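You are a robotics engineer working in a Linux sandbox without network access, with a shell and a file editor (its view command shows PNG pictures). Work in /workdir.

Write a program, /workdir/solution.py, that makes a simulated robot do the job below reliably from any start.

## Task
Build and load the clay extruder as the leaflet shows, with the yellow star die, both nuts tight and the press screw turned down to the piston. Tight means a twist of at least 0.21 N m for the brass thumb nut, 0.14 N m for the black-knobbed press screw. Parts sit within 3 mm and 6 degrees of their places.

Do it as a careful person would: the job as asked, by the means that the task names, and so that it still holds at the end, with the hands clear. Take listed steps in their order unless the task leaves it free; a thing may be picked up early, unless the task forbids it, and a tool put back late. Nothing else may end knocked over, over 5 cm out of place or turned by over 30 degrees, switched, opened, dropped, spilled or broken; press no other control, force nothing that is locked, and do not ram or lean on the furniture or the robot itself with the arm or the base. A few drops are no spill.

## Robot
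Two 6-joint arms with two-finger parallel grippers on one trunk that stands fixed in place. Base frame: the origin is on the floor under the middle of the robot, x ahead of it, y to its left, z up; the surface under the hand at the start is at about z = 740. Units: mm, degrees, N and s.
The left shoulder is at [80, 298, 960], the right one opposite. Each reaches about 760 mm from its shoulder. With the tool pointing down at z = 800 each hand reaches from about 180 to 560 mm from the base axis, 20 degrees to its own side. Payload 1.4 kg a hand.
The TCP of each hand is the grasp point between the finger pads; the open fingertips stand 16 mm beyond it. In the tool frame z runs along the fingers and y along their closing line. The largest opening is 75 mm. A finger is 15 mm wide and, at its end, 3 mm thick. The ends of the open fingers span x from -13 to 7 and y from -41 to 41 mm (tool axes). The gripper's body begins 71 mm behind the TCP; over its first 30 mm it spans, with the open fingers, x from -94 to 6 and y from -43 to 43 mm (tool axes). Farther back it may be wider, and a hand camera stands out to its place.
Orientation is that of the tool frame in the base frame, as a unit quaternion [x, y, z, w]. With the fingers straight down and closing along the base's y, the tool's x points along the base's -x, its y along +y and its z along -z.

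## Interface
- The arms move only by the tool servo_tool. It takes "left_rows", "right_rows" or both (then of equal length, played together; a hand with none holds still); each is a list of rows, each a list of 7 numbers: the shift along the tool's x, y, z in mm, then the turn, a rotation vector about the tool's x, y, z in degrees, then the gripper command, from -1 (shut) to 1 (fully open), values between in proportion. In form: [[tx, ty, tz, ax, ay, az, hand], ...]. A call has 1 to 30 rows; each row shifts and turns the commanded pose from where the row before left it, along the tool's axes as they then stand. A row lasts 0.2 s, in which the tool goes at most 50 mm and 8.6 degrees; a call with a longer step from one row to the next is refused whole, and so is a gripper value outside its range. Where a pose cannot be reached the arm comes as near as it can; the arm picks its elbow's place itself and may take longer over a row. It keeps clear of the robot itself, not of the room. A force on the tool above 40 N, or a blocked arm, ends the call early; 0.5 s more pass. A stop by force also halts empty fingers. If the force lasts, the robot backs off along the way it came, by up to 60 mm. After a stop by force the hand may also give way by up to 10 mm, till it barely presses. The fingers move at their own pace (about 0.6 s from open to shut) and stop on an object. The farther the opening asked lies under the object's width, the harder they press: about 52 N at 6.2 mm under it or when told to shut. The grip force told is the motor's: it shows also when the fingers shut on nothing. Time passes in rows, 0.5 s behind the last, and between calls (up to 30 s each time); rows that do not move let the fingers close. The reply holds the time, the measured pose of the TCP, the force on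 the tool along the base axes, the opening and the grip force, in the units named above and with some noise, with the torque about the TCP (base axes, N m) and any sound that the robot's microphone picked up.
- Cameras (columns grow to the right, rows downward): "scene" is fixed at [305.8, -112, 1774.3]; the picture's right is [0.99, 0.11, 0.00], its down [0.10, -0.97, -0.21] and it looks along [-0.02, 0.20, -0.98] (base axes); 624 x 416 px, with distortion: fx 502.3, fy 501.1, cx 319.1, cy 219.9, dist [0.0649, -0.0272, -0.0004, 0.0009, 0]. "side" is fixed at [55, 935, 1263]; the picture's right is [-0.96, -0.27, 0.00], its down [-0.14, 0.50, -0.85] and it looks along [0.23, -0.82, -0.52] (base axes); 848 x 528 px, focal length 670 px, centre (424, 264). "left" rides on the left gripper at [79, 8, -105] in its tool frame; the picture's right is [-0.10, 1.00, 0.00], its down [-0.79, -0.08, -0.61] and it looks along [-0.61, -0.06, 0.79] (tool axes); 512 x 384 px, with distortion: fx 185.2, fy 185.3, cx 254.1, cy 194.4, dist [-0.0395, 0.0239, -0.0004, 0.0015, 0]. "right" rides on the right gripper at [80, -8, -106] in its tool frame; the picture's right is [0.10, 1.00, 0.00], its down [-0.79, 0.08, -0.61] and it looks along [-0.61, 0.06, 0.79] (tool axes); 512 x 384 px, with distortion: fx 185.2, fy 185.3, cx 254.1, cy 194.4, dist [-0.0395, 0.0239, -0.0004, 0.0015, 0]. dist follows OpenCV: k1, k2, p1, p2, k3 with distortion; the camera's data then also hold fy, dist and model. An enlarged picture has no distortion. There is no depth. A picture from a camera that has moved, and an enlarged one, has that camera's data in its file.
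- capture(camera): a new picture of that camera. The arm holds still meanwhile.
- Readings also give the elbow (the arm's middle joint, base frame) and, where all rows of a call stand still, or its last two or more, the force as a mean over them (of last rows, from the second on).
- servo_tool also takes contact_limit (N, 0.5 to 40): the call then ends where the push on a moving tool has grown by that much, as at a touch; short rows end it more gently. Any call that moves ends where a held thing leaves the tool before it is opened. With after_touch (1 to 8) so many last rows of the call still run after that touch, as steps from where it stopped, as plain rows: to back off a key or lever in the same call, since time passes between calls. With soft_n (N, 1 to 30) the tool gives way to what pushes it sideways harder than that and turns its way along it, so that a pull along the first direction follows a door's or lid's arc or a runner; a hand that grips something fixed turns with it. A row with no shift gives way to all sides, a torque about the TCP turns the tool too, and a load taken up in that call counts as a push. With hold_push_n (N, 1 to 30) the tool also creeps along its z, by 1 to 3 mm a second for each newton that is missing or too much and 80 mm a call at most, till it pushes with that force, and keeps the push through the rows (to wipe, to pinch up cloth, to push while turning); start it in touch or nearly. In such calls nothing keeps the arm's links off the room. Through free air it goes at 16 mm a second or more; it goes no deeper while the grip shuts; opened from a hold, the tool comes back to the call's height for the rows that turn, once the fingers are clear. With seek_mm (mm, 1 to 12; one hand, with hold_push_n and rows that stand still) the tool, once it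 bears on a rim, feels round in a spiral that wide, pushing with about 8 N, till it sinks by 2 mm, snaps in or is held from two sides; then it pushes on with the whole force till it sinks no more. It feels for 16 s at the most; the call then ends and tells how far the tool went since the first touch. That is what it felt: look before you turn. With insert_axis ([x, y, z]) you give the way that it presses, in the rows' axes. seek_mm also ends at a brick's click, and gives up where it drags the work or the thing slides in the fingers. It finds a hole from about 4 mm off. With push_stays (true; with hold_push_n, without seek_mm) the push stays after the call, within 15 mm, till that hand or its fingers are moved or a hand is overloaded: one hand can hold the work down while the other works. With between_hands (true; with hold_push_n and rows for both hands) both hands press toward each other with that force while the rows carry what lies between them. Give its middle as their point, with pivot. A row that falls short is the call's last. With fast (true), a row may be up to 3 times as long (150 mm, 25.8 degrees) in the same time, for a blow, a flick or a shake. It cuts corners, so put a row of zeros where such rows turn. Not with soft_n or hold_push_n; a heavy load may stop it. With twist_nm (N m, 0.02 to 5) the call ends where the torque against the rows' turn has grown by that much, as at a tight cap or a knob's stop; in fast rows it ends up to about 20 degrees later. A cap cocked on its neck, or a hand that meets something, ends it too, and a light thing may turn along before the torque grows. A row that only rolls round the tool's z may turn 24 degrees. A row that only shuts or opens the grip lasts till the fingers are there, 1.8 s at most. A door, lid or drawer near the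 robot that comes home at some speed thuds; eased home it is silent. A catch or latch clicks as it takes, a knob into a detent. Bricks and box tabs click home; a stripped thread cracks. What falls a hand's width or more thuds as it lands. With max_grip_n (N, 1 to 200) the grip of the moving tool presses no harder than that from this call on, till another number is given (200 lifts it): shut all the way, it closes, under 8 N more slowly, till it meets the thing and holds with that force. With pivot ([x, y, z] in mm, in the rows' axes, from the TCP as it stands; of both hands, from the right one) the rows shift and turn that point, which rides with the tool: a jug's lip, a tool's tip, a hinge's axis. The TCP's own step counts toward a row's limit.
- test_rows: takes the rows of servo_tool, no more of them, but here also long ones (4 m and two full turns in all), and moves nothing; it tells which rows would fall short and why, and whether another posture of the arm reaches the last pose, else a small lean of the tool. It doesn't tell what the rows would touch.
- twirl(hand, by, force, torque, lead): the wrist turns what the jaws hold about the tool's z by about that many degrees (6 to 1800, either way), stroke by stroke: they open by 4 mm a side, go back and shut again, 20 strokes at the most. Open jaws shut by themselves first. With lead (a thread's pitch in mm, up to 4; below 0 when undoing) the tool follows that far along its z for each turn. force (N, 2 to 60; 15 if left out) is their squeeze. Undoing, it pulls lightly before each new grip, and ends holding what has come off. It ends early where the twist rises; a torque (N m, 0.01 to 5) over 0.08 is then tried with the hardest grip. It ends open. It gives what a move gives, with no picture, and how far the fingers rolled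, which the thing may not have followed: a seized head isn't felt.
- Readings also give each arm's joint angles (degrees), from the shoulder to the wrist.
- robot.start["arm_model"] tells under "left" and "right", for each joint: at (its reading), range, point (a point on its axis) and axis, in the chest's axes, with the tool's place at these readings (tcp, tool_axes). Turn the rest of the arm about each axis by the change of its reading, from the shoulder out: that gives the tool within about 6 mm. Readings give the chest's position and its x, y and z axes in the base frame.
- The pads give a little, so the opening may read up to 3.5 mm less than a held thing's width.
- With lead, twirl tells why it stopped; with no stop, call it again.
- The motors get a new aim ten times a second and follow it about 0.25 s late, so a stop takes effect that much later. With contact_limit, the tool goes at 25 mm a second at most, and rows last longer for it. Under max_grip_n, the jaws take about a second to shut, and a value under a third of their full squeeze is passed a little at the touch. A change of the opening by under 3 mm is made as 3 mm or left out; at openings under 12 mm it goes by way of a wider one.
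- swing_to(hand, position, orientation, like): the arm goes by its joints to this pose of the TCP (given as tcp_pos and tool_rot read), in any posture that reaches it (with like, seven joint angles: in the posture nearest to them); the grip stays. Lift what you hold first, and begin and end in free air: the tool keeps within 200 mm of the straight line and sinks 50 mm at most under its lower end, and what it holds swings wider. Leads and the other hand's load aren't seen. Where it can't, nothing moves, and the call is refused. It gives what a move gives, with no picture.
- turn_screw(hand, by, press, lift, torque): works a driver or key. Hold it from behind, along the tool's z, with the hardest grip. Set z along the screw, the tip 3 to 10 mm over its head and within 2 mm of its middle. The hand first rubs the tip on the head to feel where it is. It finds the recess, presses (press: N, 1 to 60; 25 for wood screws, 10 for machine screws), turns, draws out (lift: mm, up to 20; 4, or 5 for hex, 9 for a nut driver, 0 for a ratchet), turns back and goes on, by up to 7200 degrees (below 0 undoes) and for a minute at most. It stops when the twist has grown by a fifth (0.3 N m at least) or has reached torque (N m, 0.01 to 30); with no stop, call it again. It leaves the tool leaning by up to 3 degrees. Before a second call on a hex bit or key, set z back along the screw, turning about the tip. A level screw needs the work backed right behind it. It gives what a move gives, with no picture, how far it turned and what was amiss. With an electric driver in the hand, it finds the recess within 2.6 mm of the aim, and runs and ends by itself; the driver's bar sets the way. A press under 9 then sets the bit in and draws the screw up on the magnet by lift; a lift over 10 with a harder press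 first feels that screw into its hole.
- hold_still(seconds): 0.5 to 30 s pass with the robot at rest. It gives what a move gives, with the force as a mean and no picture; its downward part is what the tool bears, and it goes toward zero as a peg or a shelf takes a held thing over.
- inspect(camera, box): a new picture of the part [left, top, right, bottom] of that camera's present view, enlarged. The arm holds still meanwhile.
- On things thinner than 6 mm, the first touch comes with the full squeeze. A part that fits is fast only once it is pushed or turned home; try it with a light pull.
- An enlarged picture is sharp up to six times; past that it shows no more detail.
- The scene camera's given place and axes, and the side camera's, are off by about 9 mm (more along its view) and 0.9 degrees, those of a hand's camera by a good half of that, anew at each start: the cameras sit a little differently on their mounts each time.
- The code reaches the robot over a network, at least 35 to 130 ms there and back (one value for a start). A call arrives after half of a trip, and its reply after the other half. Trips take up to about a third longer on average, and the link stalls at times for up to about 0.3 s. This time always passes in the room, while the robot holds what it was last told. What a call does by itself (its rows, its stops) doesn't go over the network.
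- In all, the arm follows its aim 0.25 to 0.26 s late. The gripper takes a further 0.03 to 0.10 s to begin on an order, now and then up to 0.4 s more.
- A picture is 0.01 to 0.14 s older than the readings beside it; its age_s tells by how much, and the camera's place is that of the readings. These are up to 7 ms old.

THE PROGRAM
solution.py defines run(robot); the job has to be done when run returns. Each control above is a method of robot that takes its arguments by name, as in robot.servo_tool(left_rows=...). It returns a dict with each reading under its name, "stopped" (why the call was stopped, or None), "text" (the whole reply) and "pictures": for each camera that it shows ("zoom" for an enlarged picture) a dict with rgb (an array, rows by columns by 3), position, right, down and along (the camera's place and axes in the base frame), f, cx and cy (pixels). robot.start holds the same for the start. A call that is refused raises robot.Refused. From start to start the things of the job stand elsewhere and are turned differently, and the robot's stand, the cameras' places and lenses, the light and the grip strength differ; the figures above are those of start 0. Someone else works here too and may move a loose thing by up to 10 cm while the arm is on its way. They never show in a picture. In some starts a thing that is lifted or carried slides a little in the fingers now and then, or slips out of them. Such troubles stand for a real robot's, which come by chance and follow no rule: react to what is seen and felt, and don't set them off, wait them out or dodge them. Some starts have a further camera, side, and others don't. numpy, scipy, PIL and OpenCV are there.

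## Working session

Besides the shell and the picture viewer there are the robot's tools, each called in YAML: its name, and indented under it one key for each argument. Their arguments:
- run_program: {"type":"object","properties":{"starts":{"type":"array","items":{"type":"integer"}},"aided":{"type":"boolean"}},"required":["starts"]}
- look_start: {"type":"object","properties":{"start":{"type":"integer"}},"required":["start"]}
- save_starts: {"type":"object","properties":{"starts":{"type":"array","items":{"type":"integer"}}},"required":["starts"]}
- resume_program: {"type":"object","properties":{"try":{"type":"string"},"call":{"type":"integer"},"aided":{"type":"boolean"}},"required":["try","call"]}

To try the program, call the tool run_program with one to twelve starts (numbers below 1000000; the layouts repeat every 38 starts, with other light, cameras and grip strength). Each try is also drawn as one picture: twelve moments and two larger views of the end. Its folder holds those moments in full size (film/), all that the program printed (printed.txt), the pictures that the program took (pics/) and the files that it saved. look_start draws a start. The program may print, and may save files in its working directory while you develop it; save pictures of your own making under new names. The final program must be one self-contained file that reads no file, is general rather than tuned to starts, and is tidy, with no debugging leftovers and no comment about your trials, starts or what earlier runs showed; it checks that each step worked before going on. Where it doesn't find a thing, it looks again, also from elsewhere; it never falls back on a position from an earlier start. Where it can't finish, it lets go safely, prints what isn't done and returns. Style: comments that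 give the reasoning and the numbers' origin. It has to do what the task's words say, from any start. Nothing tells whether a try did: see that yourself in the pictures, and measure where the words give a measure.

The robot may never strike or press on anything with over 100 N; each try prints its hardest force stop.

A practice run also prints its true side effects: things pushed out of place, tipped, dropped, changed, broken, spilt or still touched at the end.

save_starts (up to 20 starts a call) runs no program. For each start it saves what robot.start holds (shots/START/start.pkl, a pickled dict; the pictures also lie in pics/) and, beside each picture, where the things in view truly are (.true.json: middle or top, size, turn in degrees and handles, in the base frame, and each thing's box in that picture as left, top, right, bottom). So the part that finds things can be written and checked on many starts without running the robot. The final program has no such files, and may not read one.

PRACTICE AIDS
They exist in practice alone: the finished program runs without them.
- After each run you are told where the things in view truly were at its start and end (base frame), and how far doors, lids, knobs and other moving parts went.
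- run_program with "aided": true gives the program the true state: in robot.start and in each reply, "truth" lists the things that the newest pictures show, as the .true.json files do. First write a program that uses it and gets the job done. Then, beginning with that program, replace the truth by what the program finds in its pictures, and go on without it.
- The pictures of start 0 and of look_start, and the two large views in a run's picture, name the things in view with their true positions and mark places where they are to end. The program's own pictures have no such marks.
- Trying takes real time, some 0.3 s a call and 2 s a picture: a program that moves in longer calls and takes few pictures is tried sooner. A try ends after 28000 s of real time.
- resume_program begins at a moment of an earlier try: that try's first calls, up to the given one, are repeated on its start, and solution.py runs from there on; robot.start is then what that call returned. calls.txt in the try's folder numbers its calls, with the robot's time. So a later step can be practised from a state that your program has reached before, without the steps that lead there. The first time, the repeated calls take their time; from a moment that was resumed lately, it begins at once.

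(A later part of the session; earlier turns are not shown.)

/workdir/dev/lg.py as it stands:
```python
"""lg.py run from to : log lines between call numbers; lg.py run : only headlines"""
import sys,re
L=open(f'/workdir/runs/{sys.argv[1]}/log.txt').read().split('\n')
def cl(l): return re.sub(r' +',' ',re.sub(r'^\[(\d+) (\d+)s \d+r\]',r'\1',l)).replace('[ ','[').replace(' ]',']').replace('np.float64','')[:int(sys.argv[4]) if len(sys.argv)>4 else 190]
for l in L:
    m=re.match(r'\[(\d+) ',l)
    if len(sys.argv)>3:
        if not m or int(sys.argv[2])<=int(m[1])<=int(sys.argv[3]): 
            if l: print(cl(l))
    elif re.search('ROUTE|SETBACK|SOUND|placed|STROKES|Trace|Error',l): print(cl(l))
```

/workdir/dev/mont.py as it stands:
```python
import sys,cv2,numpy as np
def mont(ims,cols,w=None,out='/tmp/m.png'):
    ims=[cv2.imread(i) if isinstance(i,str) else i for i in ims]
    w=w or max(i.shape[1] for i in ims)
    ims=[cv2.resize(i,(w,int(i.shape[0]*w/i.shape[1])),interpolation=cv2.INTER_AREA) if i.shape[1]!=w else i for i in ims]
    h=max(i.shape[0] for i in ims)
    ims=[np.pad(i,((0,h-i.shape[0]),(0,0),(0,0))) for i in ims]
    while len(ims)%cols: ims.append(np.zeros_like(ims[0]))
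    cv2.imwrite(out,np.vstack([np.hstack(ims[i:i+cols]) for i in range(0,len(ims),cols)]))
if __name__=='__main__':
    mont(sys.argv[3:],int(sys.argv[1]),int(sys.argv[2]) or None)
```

View /workdir/runs/028_start11/film.png

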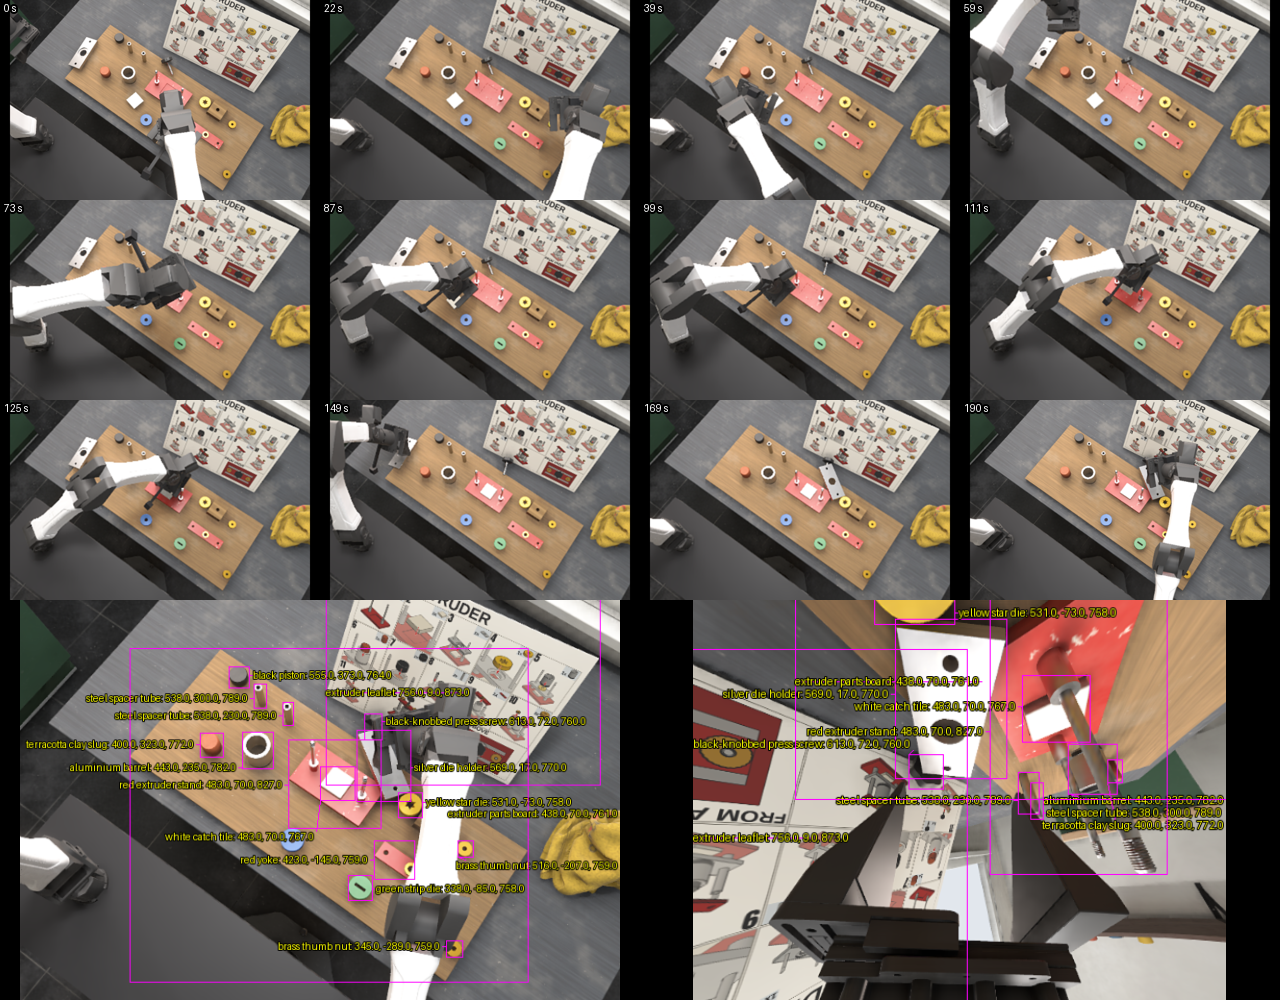

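```bash
cd /workdir && cat > dev/slips.py <<'E'
import sys,re,glob,numpy as np
for d in sorted(glob.glob(f'/workdir/runs/{sys.argv[1]}_start*')):
    part=None;out=[]
    for l in open(d+'/log.txt'):
        m=re.match(r'\[(\d+) (\d+)s \d+r\] +(.*)',l)
        if not m: continue
        n,t,r=m.groups()
        if r.startswith('ROUTE'): part=re.match(r'ROUTE (.*?) (left|right)',r).group(1).split()[-1]
        if r.startswith('gripped'): tg=int(t); g=r.split()[1:3]
        if r.startswith('hand'):
            v=[float(x) for x in re.findall(r'-?\d+\.?\d*',r)]
            if v[2]>v[1]+.04 or v[1]<.4: out.append(f'{n} {part} +{int(t)-tg}s w{v[0]} s{v[1]}/{v[2]} foot{np.round(v[-3:],1)} rot{np.round(v[6:9],1)}')
        if 'left the tool' in r or 'slipped' in r: out.append(f'{n} {part} +{int(t)-tg}s DROP')
    print(d.split('/')[-1]); print('\n'.join('   '+o for o in out)) if out else 0
E
python3 dev/slips.py 028; python3 dev/slips.py 025; grep -h "gripped" runs/028_*/log.txt | awk '{print $5,$6}' | sort -n | awk '{a[$1]=a[$1]" "$2} END{for(k in a)print k":"a[k]}'
```

```text
028_start0
028_start1
   724 screw +10s w42.4 s0.43/0.56 foot[ 2.   1.8 -0.4] rot[14.4  3.3  6.8]
   758 screw +50s w42.0 s0.54/0.59 foot[-0.7 -0.3  3.8] rot[-1.8 -3.5 -1.7]
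   794 screw +10s w42.4 s0.46/0.64 foot[ 5.6  0.6 -8. ] rot[24.2  6.2  8.9]
028_start10
   77 tile +8s w49.2 s0.37/0.38 foot[-0.  -0.5 -0.1] rot[-0.2 -0.1 -0.2]
028_start11
   118 holder +9s w57.4 s0.32/0.66 foot[2.4 0.2 3.8] rot[ 0.1 -1.6  0. ]
   121 holder +12s DROP
028_start14
   74 tile +9s w48.8 s0.29/0.3 foot[-0.7 -0.1 -0.2] rot[ 0.1 -0.8  0.1]
028_start15
   100 tile +8s w49.1 s0.3/0.32 foot[-0.7  0.2 -0.2] rot[ 0.1 -0.9 -0.1]
028_start16
   74 tile +8s w49.0 s0.26/0.31 foot[ 0.4  0.2 -3. ] rot[-0.3  0.  -0. ]
   267 piston +10s w38.4 s0.4/0.56 foot[ 0.  -0.7 -3.2] rot[ 1.7  3.9 -1. ]
028_start18
028_start2
   274 slug +7s DROP
028_start3
   74 tile +9s w49.1 s0.3/0.32 foot[-2.4  0.7 -0.4] rot[-0.1 -0.7 -0.2]
   159 die +7s DROP
028_start5
   75 tile +9s w49.0 s0.39/0.39 foot[-0.4  0.2 -0.2] rot[-0.1  0.2  0.2]
028_start7
   243 slug +11s w36.9 s0.48/0.64 foot[2.5 0.1 0.4] rot[ 0.2  0.7 -0.4]
025_start14
   76 tile +7s w48.8 s0.32/0.32 foot[ 0.7 -0.4 -0. ] rot[ 0.1 -0.3 -0.3]
025_start2
   112 holder +12s w57.6 s0.39/0.64 foot[ 0.7 -0.   5.6] rot[ 0.  -2.7  0. ]
   281 spacer +4s DROP
15.6: 14.2 14.2 14.3 14.3 14.4 14.4 14.4 14.4 14.6 14.9 15.0 15.0 15.0 15.1 15.1 15.1 15.1 15.2 15.2 15.2
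38.6: 36.8 37.0 37.0 37.2 37.3 37.5 37.6 37.8 38.2 38.4
11: 10.4 10.4 10.5
29: 26.7 26.8 26.8 26.8 26.8 26.9 26.9 26.9 27.0 27.0 28.1 28.4 28.4 28.6 28.6 28.7 28.7 28.8 28.8 28.8 28.8
36: 0.0 35.3 35.3 35.3 35.4 35.4 35.4 35.6 35.6 35.6 35.7 35.8 36.0
38: 36.9 37.0 37.0 37.1 37.1 37.2 37.2 37.2 37.2 37.2 37.2
44: 42.4 42.4 42.4 42.4 42.5 42.6 42.8 42.8 42.8 42.9 43.2
46: 41.2 43.2 43.4 43.4 43.5 43.6 43.8 44.2 44.2 44.5 44.8
50: 48.8 48.8 48.8 49.0 49.0 49.0 49.0 49.1 49.1 49.1 49.2 49.2
55: 53.6 54.0 54.0 54.0 54.1 54.1 54.2 54.4 54.4 54.4
58: 57.5 57.6 57.6 57.6 57.6 57.6 57.6 57.7 57.7 57.8 57.8 58.0
```

```bash
cd /workdir && grep -h "  measure" runs/028_*/log.txt | sed -E 's/.*measure ([a-z ]+) ([0-9.]+) .*/\1|\2/' | sort | awk -F'|' '{a[$1]=a[$1]" "$2} END{for(k in a)print k":"a[k]}'; echo; grep -h "placed" runs/028_*/log.txt | sed -E 's/.*placed ([a-z ]+) [0-9.]+ ([0-9.]+) .*/\1|\2/' | sort | awk -F'|' '{a[$1]=a[$1]" "$2} END{for(k in a)print k":"a[k]}'; grep -h "  stand" runs/028_*/log.txt | awk '{print $5}' | sort -n | awk '{a[NR]=$1} END{print a[1],a[2],a[3],a[5],a[10],a[int(NR/2)],NR}'
```

```text
yoke: 0.72 0.72 0.74 0.74 0.75 0.76 0.77 0.77 0.77 0.78 0.79 0.82 0.84
spacer: 0.49 0.57 0.59 0.6 0.62 0.62 0.63 0.63 0.64 0.65 0.66 0.67 0.67 0.67 0.67 0.69 0.7 0.71 0.76 0.77
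barrel: 0.1 0.63 0.67 0.68 0.69 0.7 0.71 0.73 0.74 0.77 0.8
yellow star die: 0.38 0.42 0.69 0.71 0.72 0.73 0.73 0.73 0.75 0.76 0.79 0.81
press screw: 0.49 0.51 0.51 0.51 0.53 0.54 0.56 0.56 0.56 0.57 0.58 0.58 0.61 0.67
piston: 0.34 0.39 0.41 0.41 0.44 0.45 0.53 0.53 0.56 0.58
white tile: 0.67 0.67 0.67 0.67 0.68 0.68 0.68 0.69 0.71 0.71 0.72 0.73
clay slug: 0.43 0.47 0.52 0.52 0.53 0.54 0.54 0.55 0.55 0.58 0.61
thumb nut: 0.43 0.47 0.48 0.49 0.53 0.6 0.62 0.63 0.63 0.66 0.66 0.67 0.68 0.69 0.7 0.7 0.71 0.71 0.74 0.74 0.75 0.76 0.87
die holder: 0.1 0.29 0.32 0.69 0.7 0.7 0.79 0.8 0.8 0.8 0.81 0.82 0.83 0.83 0.85

yoke: 0.67 0.68 0.72 0.73 0.73 0.74 0.74 0.76 0.76 0.79
spacer: 0.49 0.5 0.53 0.54 0.57 0.58 0.59 0.59 0.6 0.61 0.62 0.64 0.65 0.67 0.71 0.72 0.74 0.75 0.77 0.77
barrel: 0.67 0.69 0.7 0.7 0.72 0.72 0.74 0.75 0.76 0.76
yellow star die: 0.6 0.63 0.64 0.64 0.65 0.65 0.66 0.67 0.67 0.67
press screw: 0.53 0.56 0.59 0.6 0.67 0.69 0.71
piston: 0.53 0.54 0.55 0.57 0.57 0.58 0.59 0.6 0.61 0.66
white tile: 0.61 0.63 0.65 0.65 0.65 0.66 0.66 0.67 0.67 0.68 0.69 0.69
clay slug: 0 0 0 0.43 0.5 0.57 0.61 0.62 0.63 0.73
thumb nut: 0.6 0.62 0.63 0.65 0.67 0.68 0.71 0.71 0.73 0.73 0.74 0.75 0.76 0.76 0.77 0.77 0.77 0.78 0.79 0.79
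die holder: 0.63 0.66 0.67 0.68 0.69 0.69 0.7 0.71 0.74 0.77 0.77
0.52 0.53 0.53 0.55 0.57 0.68 317
```

```bash
cd /workdir && python3 dev/lg.py 028_start7 | tail -32; python3 dev/lg.py 028_start7 750 770 170
```

```text
149 ROUTE yellow star die left 4.62 46 [-3.83 0. 23.12 0. -22.5 0.] [-2.51 -1.04 73.27] True
190 placed yellow star die 51.5 0.67 177.2 [1.61 1.69 -0.1 -0.1 -0.38 -0.02]
193 ROUTE barrel left 1.52 55 [-5. 0. 51.75 0. -30. 0.] [-4.34 1.06 105.38] True
228 placed barrel 68.2 0.76 364.0 [-1.03 1.29 -0.49 -0.22 0.34 0.1]
231 ROUTE clay slug left 7.05 38 [-8.66 0. 37.49 0. -60. 0.] [-8.2 3.64 129.16] True
263 placed clay slug 50.8 0 0 [-0.9 0.81 0.27 0.06 0.04 -29.91]
265 ROUTE piston left 4.22 38.6 [-5. 0. 30.25 0. -30. 0.] [-2.83 4.02 132.18] True
297 placed piston 50.2 0.58 154.4 [-0.94 0.49 0.3 0.02 -0.33 -29.83]
298 ROUTE spacer left 1.68 15.6 [-3.83 0. 64.92 0. -22.5 0.] [-3.08 57.78 118.58] True
328 placed spacer 27.3 0.75 174.0 [0.34 -0.39 -0.23 -0.03 0.5 -15.18]
331 ROUTE spacer left 2.33 15.6 [-6.09 0. 64.29 0. -37.5 0.] [-5.21 -53.86 118.04] True
362 placed spacer 27.9 0.59 174.0 [0.22 -0.37 0.58 0.09 0.36 -30.01]
365 ROUTE yoke left 4.29 36 [-25. 0. 18.75 0. -30. 0.] [0.33 24.86 146.44] True
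396 placed yoke 48.4 0.72 391.2 [-0.13 -0.78 0.54 -0.74 -0.96 -179.92]
397 ROUTE thumb nut left 0.74 29 [-5. 0. 21.75 0. -30. 0.] [-3.17 55.96 167.34] True
424 placed thumb nut 40.9 0.6 182.4 [-1.12 0.43 0.19 0.2 0.39 -25.13]
425 STROKES left 2.85 [-3.83 0. 21.92 0. -22.5 0.] 45
426 SETBACK something is in the left hand's way
438 STROKES left 2.85 [-3.83 0. 21.92 0. -22.5 0.] 45
439 SETBACK something is in the left hand's way
451 STROKES left 2.85 [-3.83 0. 21.92 0. -22.5 0.] 45
580 ROUTE thumb nut right 1.27 29 [-6.09 0. 21.29 0. -37.5 0.] [-4.22 -62.83 166.45] True
609 placed thumb nut 42.8 0.75 197.6 [-0.37 -0.06 -0.16 -0.14 0.21 19.07]
610 STROKES left 6.77 [-7.07 0. 20.56 0. -45. 0.] 30
754 ROUTE press screw right 17.85 11 [-9.24 0. 29.66 -0. -112.5 -0.] [-143.94 122.63 20.97] False
769 SETBACK no free way was found
770 SETBACK a pose is out of reach
770 SETBACK a pose is out of reach
770 SETBACK a pose is out of reach
770 SETBACK a pose is out of reach
770 SETBACK a pose is out of reach
770 SETBACK a pose is out of reach
750 tight 0.45 -31.06 26.7 [-0.4 -2. 1.6] [-0.04 0.06 0.32]
751 tight 0.51 -31.82 26.7 [0. -0.9 3.7] [-0.14 0.11 0.37]
754 CHECKPOINT thumb nut
754 ROUTE press screw right 17.85 11 [-9.24 0. 29.66 -0. -112.5 -0.] [-143.94 122.63 20.97] False
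757 measure press screw 0.58 170.0 [3.53 -1.37 0.69] 73.8
762 settled 4 [-0.06 0.58 2.75 -0.41 -0.12 -0.11]
765 settled 1 [-0.79 1.43 -0.55 0.13 0.23 0.18]
766 gripped 11 10.5 [1.63 0.12 -0.56 0. 0.28 -0.15]
769 SETBACK no free way was found
770 SETBACK a pose is out of reach
770 SETBACK a pose is out of reach
770 SETBACK a pose is out of reach
770 SETBACK a pose is out of reach
770 SETBACK a pose is out of reach
770 SETBACK a pose is out of reach
770 END
```

```bash
cd /workdir && python3 dev/lg.py 028_start16 | tail -16; python3 dev/lg.py 028_start16 585 606 170;  python3 dev/lg.py 028_start14 | grep -v placed | head -30
```

```text
558 ROUTE thumb nut right 3.62 29 [-7.93 0. 19.57 0. -52.5 0.] [-4.22 -62.97 165.67] True
587 placed thumb nut 40.8 0.68 213.6 [-0.86 -0.68 0.34 0.18 0.17 35.9]
588 STROKES left 5.48 [-5. 0. 21.75 0. -30. 0.] 45
589 SETBACK a pose is out of reach
600 STROKES left 5.48 [-5. 0. 21.75 0. -30. 0.] 45
600 SETBACK a pose is out of reach
611 STROKES left 5.48 [-5. 0. 21.75 0. -30. 0.] 45
611 SETBACK a pose is out of reach
622 STROKES left 5.48 [-5. 0. 21.75 0. -30. 0.] 45
622 SETBACK a pose is out of reach
633 STROKES left 5.48 [-5. 0. 21.75 0. -30. 0.] 45
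633 SETBACK a pose is out of reach
644 STROKES left 5.48 [-5. 0. 21.75 0. -30. 0.] 45
644 SETBACK a pose is out of reach
655 STROKES left 5.48 [-5. 0. 21.75 0. -30. 0.] 45
655 SETBACK a pose is out of reach
587 stand 0.68 485.4 [1.72 -1.68 0.79 -0.14 -0.09 -0.46]
587 placed thumb nut 40.8 0.68 213.6 [-0.86 -0.68 0.34 0.18 0.17 35.9]
588 STROKES left 5.48 [-5. 0. 21.75 0. -30. 0.] 45
589 SETBACK a pose is out of reach
600 SURVEY [('press screw', array([-87., -165., 4.]), 74)] 4
600 STROKES left 5.48 [-5. 0. 21.75 0. -30. 0.] 45
600 SETBACK a pose is out of reach
63 ROUTE white tile left 4.56 50 [-3.83 0. 21.42 0. -22.5 0.] [-3.83 0. 31.42] True
101 ROUTE die holder left 6.62 58 [-1. 0. 18.95 0. -30. 0.] [0.8 2.69 61.12] True
126 SETBACK the die holder slid off its seat
158 ROUTE yellow star die left 4.28 46 [-3.83 0. 23.12 0. -22.5 0.] [-2.72 1.78 73.48] True
197 ROUTE barrel left 1.42 55 [-5. 0. 51.75 0. -30. 0.] [-4.1 1.33 105.84] True
199 SETBACK the barrel is not where it was
215 ROUTE barrel left 1.42 55 [-5. 0. 51.75 0. -30. 0.] [-4.1 1.33 105.84] True
254 ROUTE clay slug left 7.88 38 [-8.66 0. 37.49 0. -60. 0.] [-7.45 4.27 130.04] True
282 SETBACK the clay slug slid off its seat
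307 ROUTE piston left 4.73 38.6 [-6.09 0. 29.79 0. -37.5 0.] [-5.95 1.96 133.05] True
337 ROUTE spacer left 1.62 15.6 [-3.83 0. 64.92 0. -22.5 0.] [-3.39 58.87 118.37] True
375 ROUTE spacer left 2.01 15.6 [-5. 0. 64.75 0. -30. 0.] [-3.82 -52.97 118.62] True
407 ROUTE yoke left 8.3 36 [-25. 0. 18.75 0. -30. 0.] [1.01 25.81 146.18] True
435 SETBACK the yoke slid off its seat
457 ROUTE thumb nut right 4.61 29 [-7.93 0. 19.57 0. -52.5 0.] [-3.16 50.9 165.92] True
489 STROKES left 4.67 [-3.83 0. 21.92 0. -22.5 0.] 45
611 ROUTE thumb nut left 1.24 29 [-6.09 0. 21.29 0. -37.5 0.] [-5.59 -53.35 169.03] True
638 STROKES left 3.94 [-6.09 0. 21.29 0. -37.5 0.] 30
766 SETBACK no grip takes the press screw to its place
778 SETBACK no grip takes the press screw to its place
789 SETBACK no grip takes the press screw to its place
800 SETBACK no grip takes the press screw to its place
811 SETBACK no grip takes the press screw to its place
822 SETBACK no grip takes the press screw to its place
833 SETBACK no grip takes the press screw to its place
```

```bash
cd /workdir && python3 dev/lg.py 028_start14 113 140 150; echo; python3 dev/lg.py 028_start14 270 284 150; echo; python3 dev/lg.py 028_start14 422 437 150; echo; python3 dev/lg.py 028_start16 | grep -B1 slid; python3 dev/lg.py 028_start18 | grep -B1 SETB;  python3 dev/lg.py 028_start0 | grep -B1 SETB;  python3 dev/lg.py 028_start1 | grep -B1 SETB;  python3 dev/lg.py 028_start2 | grep -B1 SETB;  python3 dev/lg.py 028_start5 | grep -B1 SETB
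```

```text
113 hand 57.6 0.63 0.63 [-0.59 0.21 0.21 0.11 -0.21 -0.06] foot [-0.66 0.17 0.24]
115 stand 0.77 167.0 [1.06 0.94 0.87 0.03 0.05 0.13]
115 seat [1.06 0.94 0.87 0.03 0.05 0.13] off [0. 0.]
116 settled 1 [0.39 -0.18 3.13 0.25 -0.45 -0.06]
117 press [0. 0. -6.5] [0 0 0] foot [0.49 0.89 -1.18] turn [0.32 0.33 -0.21] [4. -1.6 0.7]
118 press [-2.5 0. -1.] [-0.6 0. -2.5] foot [-6.02 0.77 -0.47] turn [-0.12 -0.33 -0.12] [3.3 -1.2 -1.3]
119 press [3.12 0.83 -1.] [0.62 0. -2.5] foot [1.62 0.03 -0.49] turn [0.06 -0.27 0.09] [2.8 0.5 0.3]
120 press [3.12 0.83 -1.] [1.12 0. -2.5] foot [7.05 3.12 -0.56] turn [0.04 0.78 -0.16] [4.5 -0.7 2.1]
121 press [-3.75 0.83 -1.] [-0.98 0. -2.5] foot [-3.1 1.46 -1.28] turn [0.15 0.04 -0.08] [0.2 0.4 -1.8]
122 press [4. -0.83 -1.] [0.89 0. -2.5] foot [3.54 0.2 -0.71] turn [0.06 -0.02 -0.03] [-1.8 1.4 -0.2]
123 press [-4. -0.83 -1.] [-0.82 0. -2.5] foot [-3.42 0.23 -0.41] turn [0.34 0.5 -0.14] [6.2 -1.3 2.]
124 press [4. 1.67 -1.] [0.78 0. -2.5] foot [2.95 1.54 -0.83] turn [-0.02 0.13 -0.04] [-5.6 2.2 -2.9]
125 press [-4. 1.67 -1.] [-0.74 0. -2.5] foot [-2.11 1.7 -0.84] turn [0.11 0.55 0.08] [5.3 -1.1 1.]
126 press [-4. 1.67 -1.] [-1.24 0. -2.5] foot [-9.49 1.21 -0.71] turn [-0.19 -1.16 -0.09] [-2.9 1.2 -1.9]
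126 SETBACK the die holder slid off its seat
129 hand 57.6 0.64 0.64 [-0.57 0.17 0.15 0.07 -0.49 -0.01] foot [-0.07 -0.03 -0.02]
131 stand 0.77 191.0 [0.72 -0.5 0.95 -0.05 0.02 -0.06]
131 seat [0.72 -0.5 0.95 -0.05 0.02 -0.06] off [0. 0.]
133 settled 2 [0.79 -0.31 3.08 0.16 -0.21 -0.27]
134 press [0. 0. -6.5] [0 0 0] foot [0.29 0.14 -1.98] turn [0.28 0.29 -0.2] [3.4 -1. 0.5]
135 press [-2.5 0. -1.] [-0.6 0. -2.5] foot [-5.78 1.16 -0.91] turn [0.04 -0.44 -0.11] [-3. 0.3 -3.1]
136 press [3.12 0.83 -1.] [0.62 0. -2.5] foot [1.59 1.86 -0.28] turn [-0.2 0.02 -0.04] [-1.7 0.2 -1.1]
137 press [3.12 0.83 -1.] [1.12 0. -2.5] foot [4.97 1.78 -1.07] turn [-0.03 0.46 -0.01] [-1.3 0.1 0.5]
138 press [-3.75 0.83 -1.] [-0.98 0. -2.5] foot [-5.68 1.41 -0.8] turn [0.01 -0.23 0.] [-5.7 0.6 -4.1]
139 press [4. -0.83 -1.] [0.89 0. -2.5] foot [0.51 -0.63 -6.69] turn [-0.2 -0.99 -0.06] [-4.7 0.9 -2.9]
140 press [0. 0. -6.5] [0 0 0] foot [-0.22 0.52 -7.45] turn [-0.08 -0.27 -0.12] [3.9 -1.4 -1.8]

271 settled 3 [-0.8 0.07 0.82 -0.03 -0.12 0.05]
274 hand 37.0 0.65 0.66 [-0.43 0.07 -0.27 0.04 0.78 -0.08] foot [0.04 0.04 -0.03]
276 stand 0.63 347.1 [0.09 2.35 0.35 0.16 0.22 -0.07]
276 seat [0.08 2.29 0.31 0.15 0.26 -0.17] off [0.29 0.49]
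280 settled 4 [-0.68 0.05 0.32 -0.79 -0.06 0.18]
281 press [0. 0. -6.5] [0 0 0] foot [1.24 0.24 -2.22] turn [-0.09 0.65 -0.03] [-1.1 0.3 0.]
282 press [-2.5 0. -1.] [-0.6 0. -2.5] foot [-10.77 0.19 -14.32] turn [-1.31 -2.32 0.05] [2. -1.1 -0.8]
282 SETBACK the clay slug slid off its seat

424 hand 35.3 0.64 0.64 [-0.1 0.12 -0.09 -0.18 -0.16 -0.04] foot [-0.18 0.22 -0.12]
426 stand 0.62 332.6 [0.42 2.53 0.01 0.36 0.13 -0.02]
426 seat [0.57 2.44 -0.02 0.34 0.13 0.06] off [0. 0.]
429 settled 3 [-0.09 0.14 -0.38 0.2 -0.38 0.19]
430 press [0. 0. -6.5] [0 0 0] foot [1.28 -1.94 -0.29] turn [0.33 0.65 0.39] [7.5 -0.9 0.]
431 press [-2.5 0. -1.] [-0.6 0. -2.5] foot [-4.91 -0.69 -0.17] turn [0.2 -0.57 -0.12] [0.9 -1. -2.2]
432 press [3.12 0.83 -1.] [0.62 0. -2.5] foot [0.99 0.05 0.12] turn [-0.17 -0.34 0.03] [-5.2 0.7 -2.9]
433 press [3.12 0.83 -1.] [1.12 0. -2.5] foot [5.52 1.63 -0.75] turn [0.09 0.22 -0.02] [-3.3 0.6 -3.2]
434 press [-3.75 0.83 -1.] [-0.98 0. -2.5] foot [-0.17 -0.34 -0.25] turn [0.33 0.72 0.02] [7.3 -1.6 -0.5]
435 press [-3.75 0.83 -1.] [-1.48 0. -2.5] foot [-11.7 -0.43 0.65] turn [-0.26 -1.68 -0.05] [-0.1 -0.6 -1.2]
435 SETBACK the yoke slid off its seat

289 ROUTE spacer left 1.53 15.6 [-3.83 0. 64.92 0. -22.5 0.] [-3.4 57.8 119.55] True
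307 SETBACK the spacer slid off its seat
341 ROUTE yoke left 6.62 36 [18.69 0. 18.39 0. -7.5 0.] [0.19 -18.91 146.69] True
348 SETBACK the fingers missed the yoke
--
564 ROUTE thumb nut left 0.48 29 [-3.83 0. 21.92 0. -22.5 0.] [-4.03 -57.5 167.3] True
589 SETBACK the thumb nut slid off its seat
113 ROUTE die holder left 3.69 58 [-1. 0. 18.95 0. -30. 0.] [-0.18 1.67 61.23] True
115 SETBACK the die holder is not where it was
--
371 ROUTE yoke left 2.06 36 [17.41 0. 18.8 0. -15. 0.] [1.01 -16.73 146.83] True
434 SETBACK the yoke jams
107 ROUTE die holder left 3.21 58 [-1. 0. 18.95 0. -30. 0.] [0.44 -0.08 61.13] True
110 SETBACK the die holder is not where it was
--
705 ROUTE press screw right 6.79 44 [-9.24 0. 69.31 0. -67.5 0.] [-3.11 -8.96 207.13] True
738 SETBACK the press screw does not catch its thread
754 SETBACK the press screw does not catch its thread
777 ROUTE press screw right 6.9 44 [-9.24 0. 69.31 0. -67.5 0.] [-3.62 -8.02 207.38] True
811 SETBACK the press screw does not catch its thread
827 SETBACK the press screw does not catch its thread
850 ROUTE press screw right 5.86 44 [-8.66 0. 70.49 0. -60. 0.] [-3.29 -7.24 208.46] True
866 SETBACK something is in the right hand's way
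63 ROUTE white tile left 4.47 50 [-1.31 0. 20.89 0. -7.5 0.] [-1.31 0. 30.89] True
113 SETBACK the white tile jams
--
260 ROUTE clay slug left 3.86 38 [-3.83 0. 40.92 0. -22.5 0.] [-2.45 1.3 133.33] True
274 SETBACK the left arm was stopped: stopped in row 5 (left hand): the held thing left the tool; the commanded pose is now the measured one
391 ROUTE yoke left 4.38 36 [-27.07 0. 17.56 0. -45. 0.] [-0.31 26.26 145.68] True
401 SETBACK the left hand is caught
```

```bash
cd /workdir && python3 dev/lg.py 028_start0 390 436 150; echo; python3 dev/lg.py 028_start2 76 114 150 | cut -c1-110 | awk 'NR<14 || NR>32'; echo; python3 dev/lg.py 028_start18 341 349 150;echo;  python3 dev/lg.py 028_start18 578 589 150; echo; python3 dev/lg.py 028_start16 300 307 150; echo; python3 dev/lg.py 028_start5 391 402
```

```text
390 settled 6 [-0.83 -0.68 -0.95 0.58 0.07 -0.06]
391 press [0. 0. -6.5] [0 0 0] foot [1.15 -0.67 -0.35] turn [0.53 -0.15 -0.1] [0.9 0.6 3.8]
392 press [-2.5 0. -1.] [-0.6 0. -2.5] foot [-0.03 -0.19 -2.05] turn [0.59 0.16 -0.13] [4.2 -1.7 -3.2]
393 press [-2.5 0. -1.] [-1.1 0. -2.5] foot [-1.61 -0.06 -2.82] turn [-0.1 0.07 0.53] [-0.9 0. -5.3]
394 press [3.12 0.83 -1.] [0.97 0. -2.5] foot [0.27 0.36 -7.35] turn [-0.59 -1.19 0.17] [-4.3 1.5 -4.1]
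395 press [0. 0. -6.5] [0 0 0] foot [-0.38 -0.27 2.32] turn [0.08 0.01 -0.07] [1.2 -3.3 0.5]
396 press [1.5 0. -1.] [0.6 0. -2.5] foot [-0.19 -0.91 -0.33] turn [-0.03 -0.18 0.06] [-4.2 3. -0.8]
397 press [1.5 0. -1.] [1.1 0. -2.5] foot [-0.61 -0.73 -0.04] turn [-0.53 -0.61 0.02] [-1.4 1.8 0.8]
398 press [1.5 0. -1.] [1.6 0. -2.5] foot [-1.18 0.26 0.44] turn [-0.49 -0.73 -0.] [1.9 -0.9 -1.1]
399 press [-1.88 0.5 -1.] [-1.67 0. -2.5] foot [-1.12 1.46 -2.76] turn [0.02 0.15 0.5] [0.9 -1.4 -1.8]
400 press [-1.88 0.5 -1.] [-2.17 0. -2.5] foot [-0.71 0.28 -2.45] turn [0.06 0.24 0.65] [2.7 -0.1 -3.7]
401 press [-1.88 0.5 -1.] [-2.67 0. -2.5] foot [-0.31 -0.26 -2.5] turn [0.21 0.27 0.71] [3.2 -1.1 -5.3]
402 press [2.25 0.5 -1.] [2.3 0. -2.5] foot [-0.99 0.31 -3.3] turn [-0.75 -0.86 0.22] [-4.4 3.5 -3.]
403 lower 128.0 [0. 0.] [1.77 0.18 131.08] [1.7 -0.8 0.2]
404 press [0. 0. -6.5] [0 0 0] foot [-1.18 0.69 -0.28] turn [-0.44 -0.22 0.13] [2.6 -0.8 -0.2]
405 press [1.5 0. -1.] [0.6 0. -2.5] foot [-0.82 0.01 -0.74] turn [-0.58 -0.41 0.23] [-2.4 2.2 -1.8]
406 press [1.5 0. -1.] [1.1 0. -2.5] foot [-1.06 0.87 -0.48] turn [-0.65 -0.43 0.08] [-0.6 0.1 -1.4]
407 press [1.5 0. -1.] [1.6 0. -2.5] foot [-1.27 0.95 -0.71] turn [-0.69 -0.46 0.17] [-2.9 1.6 -1.5]
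408 press [-1.88 0.5 -1.] [-1.67 0. -2.5] foot [-0.2 0.4 -0.6] turn [-0.13 0.32 0.37] [5.2 -3.5 -0.5]
409 press [-1.88 0.5 -1.] [-2.17 0. -2.5] foot [-0.73 1.19 -0.92] turn [-0.1 0.2 0.42] [0.6 -1.4 -1.7]
410 press [-1.88 0.5 -1.] [-2.67 0. -2.5] foot [-0.59 0.48 -0.86] turn [-0.11 0.23 0.46] [1.8 -1.6 -3.]
411 press [2.25 0.5 -1.] [2.3 0. -2.5] foot [-0.75 0.75 -1.23] turn [-0.65 -0.68 0.34] [-4.8 1.8 -1.8]
412 press [2.25 0.5 -1.] [2.8 0. -2.5] foot [-1.8 0.31 -1.11] turn [-0.79 -0.93 0.34] [-2.1 1.9 -2.3]
413 press [2.25 0.5 -1.] [3. 0. -2.5] foot [-1.87 1.09 -1.19] turn [-0.73 -0.83 0.25] [-2.2 1.4 -3.]
414 press [-2.4 -0.5 -1.] [-2.3 0. -2.5] foot [-0.4 1.03 -1.] turn [-0.25 0.02 0.2] [5.3 -2.6 -1.2]
415 press [-2.4 -0.5 -1.] [-2.8 0. -2.5] foot [-0.68 -0.28 -0.79] turn [-0.06 0.37 0.38] [6.2 -2.6 -1.5]
416 press [-2.4 -0.5 -1.] [-3. 0. -2.5] foot [-0.29 -0.23 -1.03] turn [-0.04 0.42 0.49] [2.6 -1.4 -2.3]
417 press [2.4 -0.5 -1.] [2.3 0. -2.5] foot [-0.83 1.11 -1.55] turn [-0.89 -0.92 0.02] [-2.7 1. -0.2]
418 press [2.4 -0.5 -1.] [2.8 0. -2.5] foot [-2.2 1.15 -1.74] turn [-1.1 -1.22 0.08] [-2.1 1.1 -2.2]
419 press [2.4 -0.5 -1.] [3. 0. -2.5] foot [-1.97 1.27 -1.59] turn [-0.84 -0.78 0.16] [-2.3 0.7 -2.3]
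420 press [-2.4 1. -1.] [-2.3 0. -2.5] foot [-0.97 0.75 -0.96] turn [-0.08 0.42 0.43] [1.1 -0.7 -3.4]
421 press [-2.4 1. -1.] [-2.8 0. -2.5] foot [-0.46 0.62 -1.09] turn [0.09 0.46 0.66] [2.4 -2.1 -3.1]
422 press [-2.4 1. -1.] [-3. 0. -2.5] foot [-0.53 0.66 -1.48] turn [-0.07 0.14 0.66] [0.7 -0.6 -3.5]
423 press [2.4 1. -1.] [2.3 0. -2.5] foot [-0.77 1.3 -1.7] turn [-0.55 -0.61 0.27] [-4.4 2.5 -2.8]
424 press [2.4 1. -1.] [2.8 0. -2.5] foot [-1.87 1.12 -1.63] turn [-0.7 -0.79 0.25] [-2.5 1.3 -1.7]
425 press [2.4 1. -1.] [3. 0. -2.5] foot [-2.1 1.43 -1.74] turn [-0.71 -0.87 0.19] [-3.5 1.7 -2.5]
426 press [-2.4 -1. -1.] [-2.3 0. -2.5] foot [-0.57 -0.04 -1.25] turn [-0.23 -0.23 0.28] [5.8 -1.7 -2.]
427 press [-2.4 -1. -1.] [-2.8 0. -2.5] foot [-0.77 -0.59 -1.54] turn [-0.39 0.34 0.55] [5.2 -2. -1.]
428 press [-2.4 -1. -1.] [-3. 0. -2.5] foot [-0.41 1.16 -1.4] turn [-0.38 0.44 0.52] [5.3 -3.4 -1.8]
429 press [2.4 -1. -1.] [2.3 0. -2.5] foot [-0.01 -0.57 -1.75] turn [-0.59 -0.31 0.55] [-4.7 2.6 -3.7]
430 press [2.4 -1. -1.] [2.8 0. -2.5] foot [-1.16 1.52 -1.99] turn [-0.88 -0.73 0.22] [-4.3 1.5 -3.5]
431 press [2.4 -1. -1.] [3. 0. -2.5] foot [-1.43 0.87 -1.72] turn [-0.86 -0.74 0.28] [0.1 0.4 -1.5]
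432 press [-2.4 0. -1.] [-2.3 0. -2.5] foot [-0.8 0.13 -1.28] turn [-0.27 0.07 0.42] [6.1 -2.9 -2.8]
433 press [-2.4 0. -1.] [-2.8 0. -2.5] foot [-0.92 0.16 -1.54] turn [-0.21 0.1 0.64] [3.9 -2.6 -1.6]
434 press [-2.4 0. -1.] [-3. 0. -2.5] foot [-0.73 0.97 -1.3] turn [-0.08 0.37 0.57] [4.7 -2.9 -2.6]
434 SETBACK the yoke jams

76 stand 0.69 571.7 [1.45 -0.66 -0.55 -0.07 0. 0.01]
76 seat [1.45 -0.66 -0.55 -0.07 0. 0.01] off [0. 0.]
77 settled 1 [-0.69 -1.15 1.37 0.13 -0.02 -0.29]
84 hand 48.8 0.57 0.59 [1.36 0.48 0.23 0.12 -0.85 -0.14] foot [-0.12 -0.15 0.]
86 stand 0.71 367.2 [0.02 -1.19 -0.61 -0.06 -0.06 -0.11]
86 seat [0.02 -1.19 -0.61 -0.06 -0.06 -0.11] off [0. 0.]
88 settled 2 [0.64 -0.16 0.67 0.49 0.01 -0.12]
89 press [-4.5 0. -5.] [0 0 0] foot [-1.79 -1.77 2.85] turn [0.49 0.61 0.14] [1.6 -0.9 3.3]
90 press [2.5 0. -1.] [0.6 0. -2.5] foot [-0.98 -0.49 1.78] turn [0.12 -0.5 0.03] [-3.3 1.3 3.2]
91 press [2.5 0. -1.] [1.1 0. -2.5] foot [-0.11 -0.56 2.04] turn [-0.03 -0.61 -0.01] [-0.7 -0.3 4.6]
92 press [2.5 0. -1.] [1.6 0. -2.5] foot [-0.26 -1.08 1.98] turn [-0.07 -0.65 0.08] [-2.7 0.6 3.8]
93 press [-3.12 0.83 -1.] [-1.67 0. -2.5] foot [-1.03 -0.46 2.47] turn [0.51 0.42 -0.03] [4.9 -1.6 2.4]
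94 press [-3.12 0.83 -1.] [-2.17 0. -2.5] foot [-2.44 -0.06 1.8] turn [0.62 0.25 -0.13] [0.3 -0.4 4.]
113 SETBACK the white tile jams

341 CHECKPOINT spacer
341 ROUTE yoke left 6.62 36 [18.69 0. 18.39 0. -7.5 0.] [0.19 -18.91 146.69] True
343 measure yoke 0.78 212.1 [1.13 -0.04 0.45] 0.21
344 settled 0 [-0.02 0.04 -0.22 0.17 -0.02 0.06]
346 settled 0 [-1.66 -0.39 0.41 -0.02 0.39 0.09]
347 gripped 36 0.0 [0.89 -1.4 -0.55 0.27 0.28 -0.13]
348 SETBACK the fingers missed the yoke

578 stand 0.73 769.9 [-1.16 3.15 0.55 0.07 -0.13 0.84]
578 seat [-1.11 3.24 0.56 0.05 -0.11 0.85] off [0. 0.]
581 settled 3 [1.33 0.18 -0.89 -0.28 0.63 0.06]
582 press [0. 0. -6.5] [0 0 0] foot [-0.69 -0.75 -2.46] turn [-0.23 0.34 0.13] [-1.4 0.5 4.5]
583 press [2.5 0. -1.] [0.6 0. -2.5] foot [-0.37 -0.4 -2.44] turn [-0.42 -0.33 0.09] [-3.5 1.3 -0.8]
584 press [2.5 0. -1.] [1.1 0. -2.5] foot [3.98 0.12 -1.44] turn [0.25 0.41 -0.04] [-1.2 -0.7 -0.9]
585 press [-3.12 0.83 -1.] [-0.97 0. -2.5] foot [-7.11 1.07 -2.23] turn [-0.25 -0.58 -0.06] [2.8 -1.7 -0.2]
586 press [3.75 0.83 -1.] [0.88 0. -2.5] foot [-7.9 1. -2.81] turn [-0.93 -2. -0.07] [-4.9 2. 1.8]
587 press [3.75 0.83 -1.] [1.38 0. -2.5] foot [-7.87 1.38 -2.78] turn [-1.08 -2.08 -0.1] [-5.3 2.5 2.9]
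588 press [3.75 0.83 -1.] [1.88 0. -2.5] foot [-7.74 1.32 -2.58] turn [-0.93 -2.11 -0.1] [-1.9 1. 2.9]
589 press [-4. -0.83 -1.] [-1.87 0. -2.5] foot [-21.37 0.44 -8.44] turn [-1.71 -3.37 0.06] [1. -1.2 0.2]
589 SETBACK the thumb nut slid off its seat

302 hand 15.0 0.73 0.74 [-0.95 -0.21 0.06 -0.23 0.87 0.12] foot [-0. 0.08 -0.28]
304 stand 0.75 524.6 [-0.13 -0.11 1.03 0.05 0.16 0.01]
304 seat [0.12 -0.31 1.07 0.02 0.12 -0.05] off [0. 0.]
305 settled 1 [-1.45 -0.13 0.35 -0.05 0.05 -0.06]
306 press [0. 0. -6.5] [0 0 0] foot [1.16 -0.2 -2.62] turn [0.17 0.69 -0.03] [4.6 -0.1 1.3]
307 press [-2.5 0. -1.] [-0.6 0. -2.5] foot [-10.26 -0.33 -1.25] turn [-0.44 -1.36 0.09] [0.1 0.3 -0.6]
307 SETBACK the spacer slid off its seat

391 ROUTE yoke left 4.38 36 [-27.07 0. 17.56 0. -45. 0.] [-0.31 26.26 145.68] True
395 measure yoke 0.72 213.6 [0.04 -1.11 -0.18] 0.02
396 settled 0 [1.02 -0.62 0.45 -0.52 -0.31 -0.07]
398 settled 0 [0.8 0.07 1.13 -0.07 -0.4 0.02]
399 gripped 36 35.6 [-1.37 -0.02 -0.24 0.06 -0.39 -0.1]
401 SETBACK the left hand is caught
```

```bash
cd /workdir && python3 dev/lg.py 028_start1 705 756 150; python3 dev/lg.py 028_start1 850 900 150 | grep -v STROKE | head -24
```

```text
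705 CHECKPOINT thumb nut
705 ROUTE press screw right 6.79 44 [-9.24 0. 69.31 0. -67.5 0.] [-3.11 -8.96 207.13] True
707 measure press screw 0.49 142.6 [1.42 0.01 2.68] 72.83
710 settled 2 [0.17 -0.71 2.49 0.15 0.06 -0.08]
718 settled 6 [0.3 0.27 0.95 0.58 -1.09 0.01]
719 gripped 44 42.4 [0.15 0.77 -0.66 -1.23 0.08 -0.04]
724 hand 42.4 0.43 0.56 [0.11 2.68 3.32 14.42 3.31 6.76] foot [2.05 1.78 -0.39]
726 stand 0.81 238.1 [0.14 -1.01 0.69 -0.13 0.31 -0.59]
726 seat [0.14 -1.01 0.69 -0.13 0.31 -0.59] off [-0.01 0.07]
728 settled 2 [0.61 0.26 0.99 -0.08 0.6 0.09]
730 hand 42.4 0.58 0.58 [-0.06 0.57 0.21 3.18 0.08 1.32] foot [-0.05 0.13 0.2]
732 stand 0.72 290.8 [0.14 -0.9 0.59 -0.18 0.34 -0.58]
732 seat [0.14 -0.9 0.59 -0.18 0.34 -0.58] off [0.02 -0.02]
734 settled 2 [0.91 0.26 -0.08 0.08 0.33 -0.02]
735 press [0. 0. -6.5] [0 0 0] foot [-0.03 0.84 -1.28] turn [-0.42 0.46 -0.07] [-2.8 -1.8 2.]
736 press [2.5 0. -1.] [0.6 0. -2.5] foot [-2.45 0.71 -4.51] turn [0.19 -0.44 0.24] [-2.3 -1.6 1.5]
738 pull [-2.34 -0.93 138.47] 6.44
738 SETBACK the press screw does not catch its thread
742 hand 42.0 0.57 0.57 [0.17 -0.47 0.94 -1.87 -1.16 -1.82] foot [-0.44 -1.46 1.95]
744 stand 0.8 206.5 [-0.27 -0.43 0.45 -0.05 0.35 -0.65]
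744 seat [-0.27 -0.43 0.45 -0.05 0.35 -0.65] off [0.03 0.1]
745 settled 1 [-1.24 -0.28 -1.02 -0.09 0.38 -0.18]
747 hand 42.0 0.57 0.57 [0.25 -0.35 0.78 -1.08 -1.34 -1.45] foot [-0.03 0.05 0.05]
749 stand 0.72 298.4 [-0.26 -0.39 0.43 -0.09 0.37 -0.5]
749 seat [-0.26 -0.39 0.43 -0.09 0.37 -0.5] off [0.04 -0.02]
750 settled 1 [-0.62 0.08 -0.9 -0.01 0.15 0.09]
751 press [0. 0. -6.5] [0 0 0] foot [0.09 -0.64 -0.08] turn [-0.44 0.2 -0.08] [-1.6 -1.3 2.2]
752 press [-2.5 0. -1.] [-0.6 0. -2.5] foot [-2.66 0.64 -3.63] turn [0.34 -0.12 0.08] [2.8 2.8 0.4]
754 pull [-2.47 -1.12 139.35] 9.38
754 SETBACK the press screw does not catch its thread
850 SURVEY [('press screw', array([112., -55., -8.]), 74)] 4
850 ROUTE press screw right 5.86 44 [-8.66 0. 70.49 0. -60. 0.] [-3.29 -7.24 208.46] True
852 measure press screw 0.57 130.5 [1.52 0.74 1.09] 73.78
855 settled 2 [0.27 0.53 1.38 0.19 -0.23 -0.07]
862 settled 5 [-1.03 -0.57 0.29 -0.34 0.29 -0.2]
863 gripped 44 42.8 [-0.08 -0.87 -0.85 0.36 -0.31 0.13]
866 SETBACK something is in the right hand's way
869 hand 42.8 0.61 0.62 [0.88 1.37 -0.58 8.95 -0. 5.39] foot [0.93 0.09 -0.68]
888 SURVEY [('press screw', array([110., -54., -8.]), 74)] 4
888 ROUTE press screw right 5.14 44 [-8.66 0. 70.49 0. -60. 0.] [-3.29 -7.24 208.46] True
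890 measure press screw 0.56 169.9 [1.36 1.25 1.09] 74.33
891 settled 0 [0.87 1.26 0.78 -0.06 -0.25 0.22]
899 settled 6 [0.53 -0.84 0.56 1.34 -0.19 -0.07]
900 gripped 44 42.8 [-0.87 0.5 -0.54 -0.68 1.04 0.53]
```

```bash
cd /workdir && grep -nE "^ *(425|426|427|428) " runs/028_start7/calls.txt | cut -c1-300; python3 dev/lg.py 028_start7 424 456 150; ls runs/028_start1/fits | grep -E "^07(24|30|36|42|47).*jpg"; python3 dev/mont.py 3 520 $(ls runs/028_start1/fits/07{24,30,47}*screw.jpg | sed -n '2p;4p;6p') $(ls runs/028_start1/fits/0732*.jpg | tail -1) $(ls runs/028_start1/fits/09*screw.jpg | sed -n '2p;4p'); cat dev/off.py
```

```text
425:425 530.0 s servo_tool
426:426 533.3 s servo_tool
427:427 537.9 s servo_tool
428:428 538.0 s inspect
424 stand 0.64 597.5 [-0.79 -1.46 -0.18 -0.01 0.4 -0.26]
424 placed thumb nut 40.9 0.6 182.4 [-1.12 0.43 0.19 0.2 0.39 -25.13]
425 STROKES left 2.85 [-3.83 0. 21.92 0. -22.5 0.] 45
426 SETBACK something is in the left hand's way
438 SURVEY [('thumb nut', array([12., -320., 0.]), 0), ('press screw', array([122., -178., -8.]), 74)] 3
438 STROKES left 2.85 [-3.83 0. 21.92 0. -22.5 0.] 45
439 SETBACK something is in the left hand's way
451 SURVEY [('thumb nut', array([12., -320., 0.]), 0), ('press screw', array([122., -178., -7.]), 74)] 3
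451 STROKES left 2.85 [-3.83 0. 21.92 0. -22.5 0.] 45
453 STROKE seen 0.8 [1.68 -0.17 146.76 -0.08 -0.11 -25.14]
455 settled 2 [0.51 -1.92 3.82 -0.13 -0.53 -0.14]
456 settled 0 [0.15 -1.04 -0.08 -0.16 -0.19 -0.09]
0724_190_screw.jpg
0724_191_screw.jpg
0730_195_screw.jpg
0730_196_screw.jpg
0742_200_screw.jpg
0742_201_screw.jpg
0747_205_screw.jpg
0747_206_screw.jpg
import sys;sys.path.insert(0,'/workdir/dev');sys.path.insert(0,'/workdir')
exec(open('/workdir/dev/ext.py').read());exec(open('/workdir/dev/t_common.py').read());NAMES = {'tile': TILE, 'holder': HOLDER, 'star': DIE, 'barrel': BARREL, 'slug': SLUG, 'piston': PISTON, 'spacer': SPACER, 'yoke': YOKE, 'nut': NUT, 'screw': SCREW}
from mont import mont
def load(f): return Upk(open(f,'rb')).load()[0]
```

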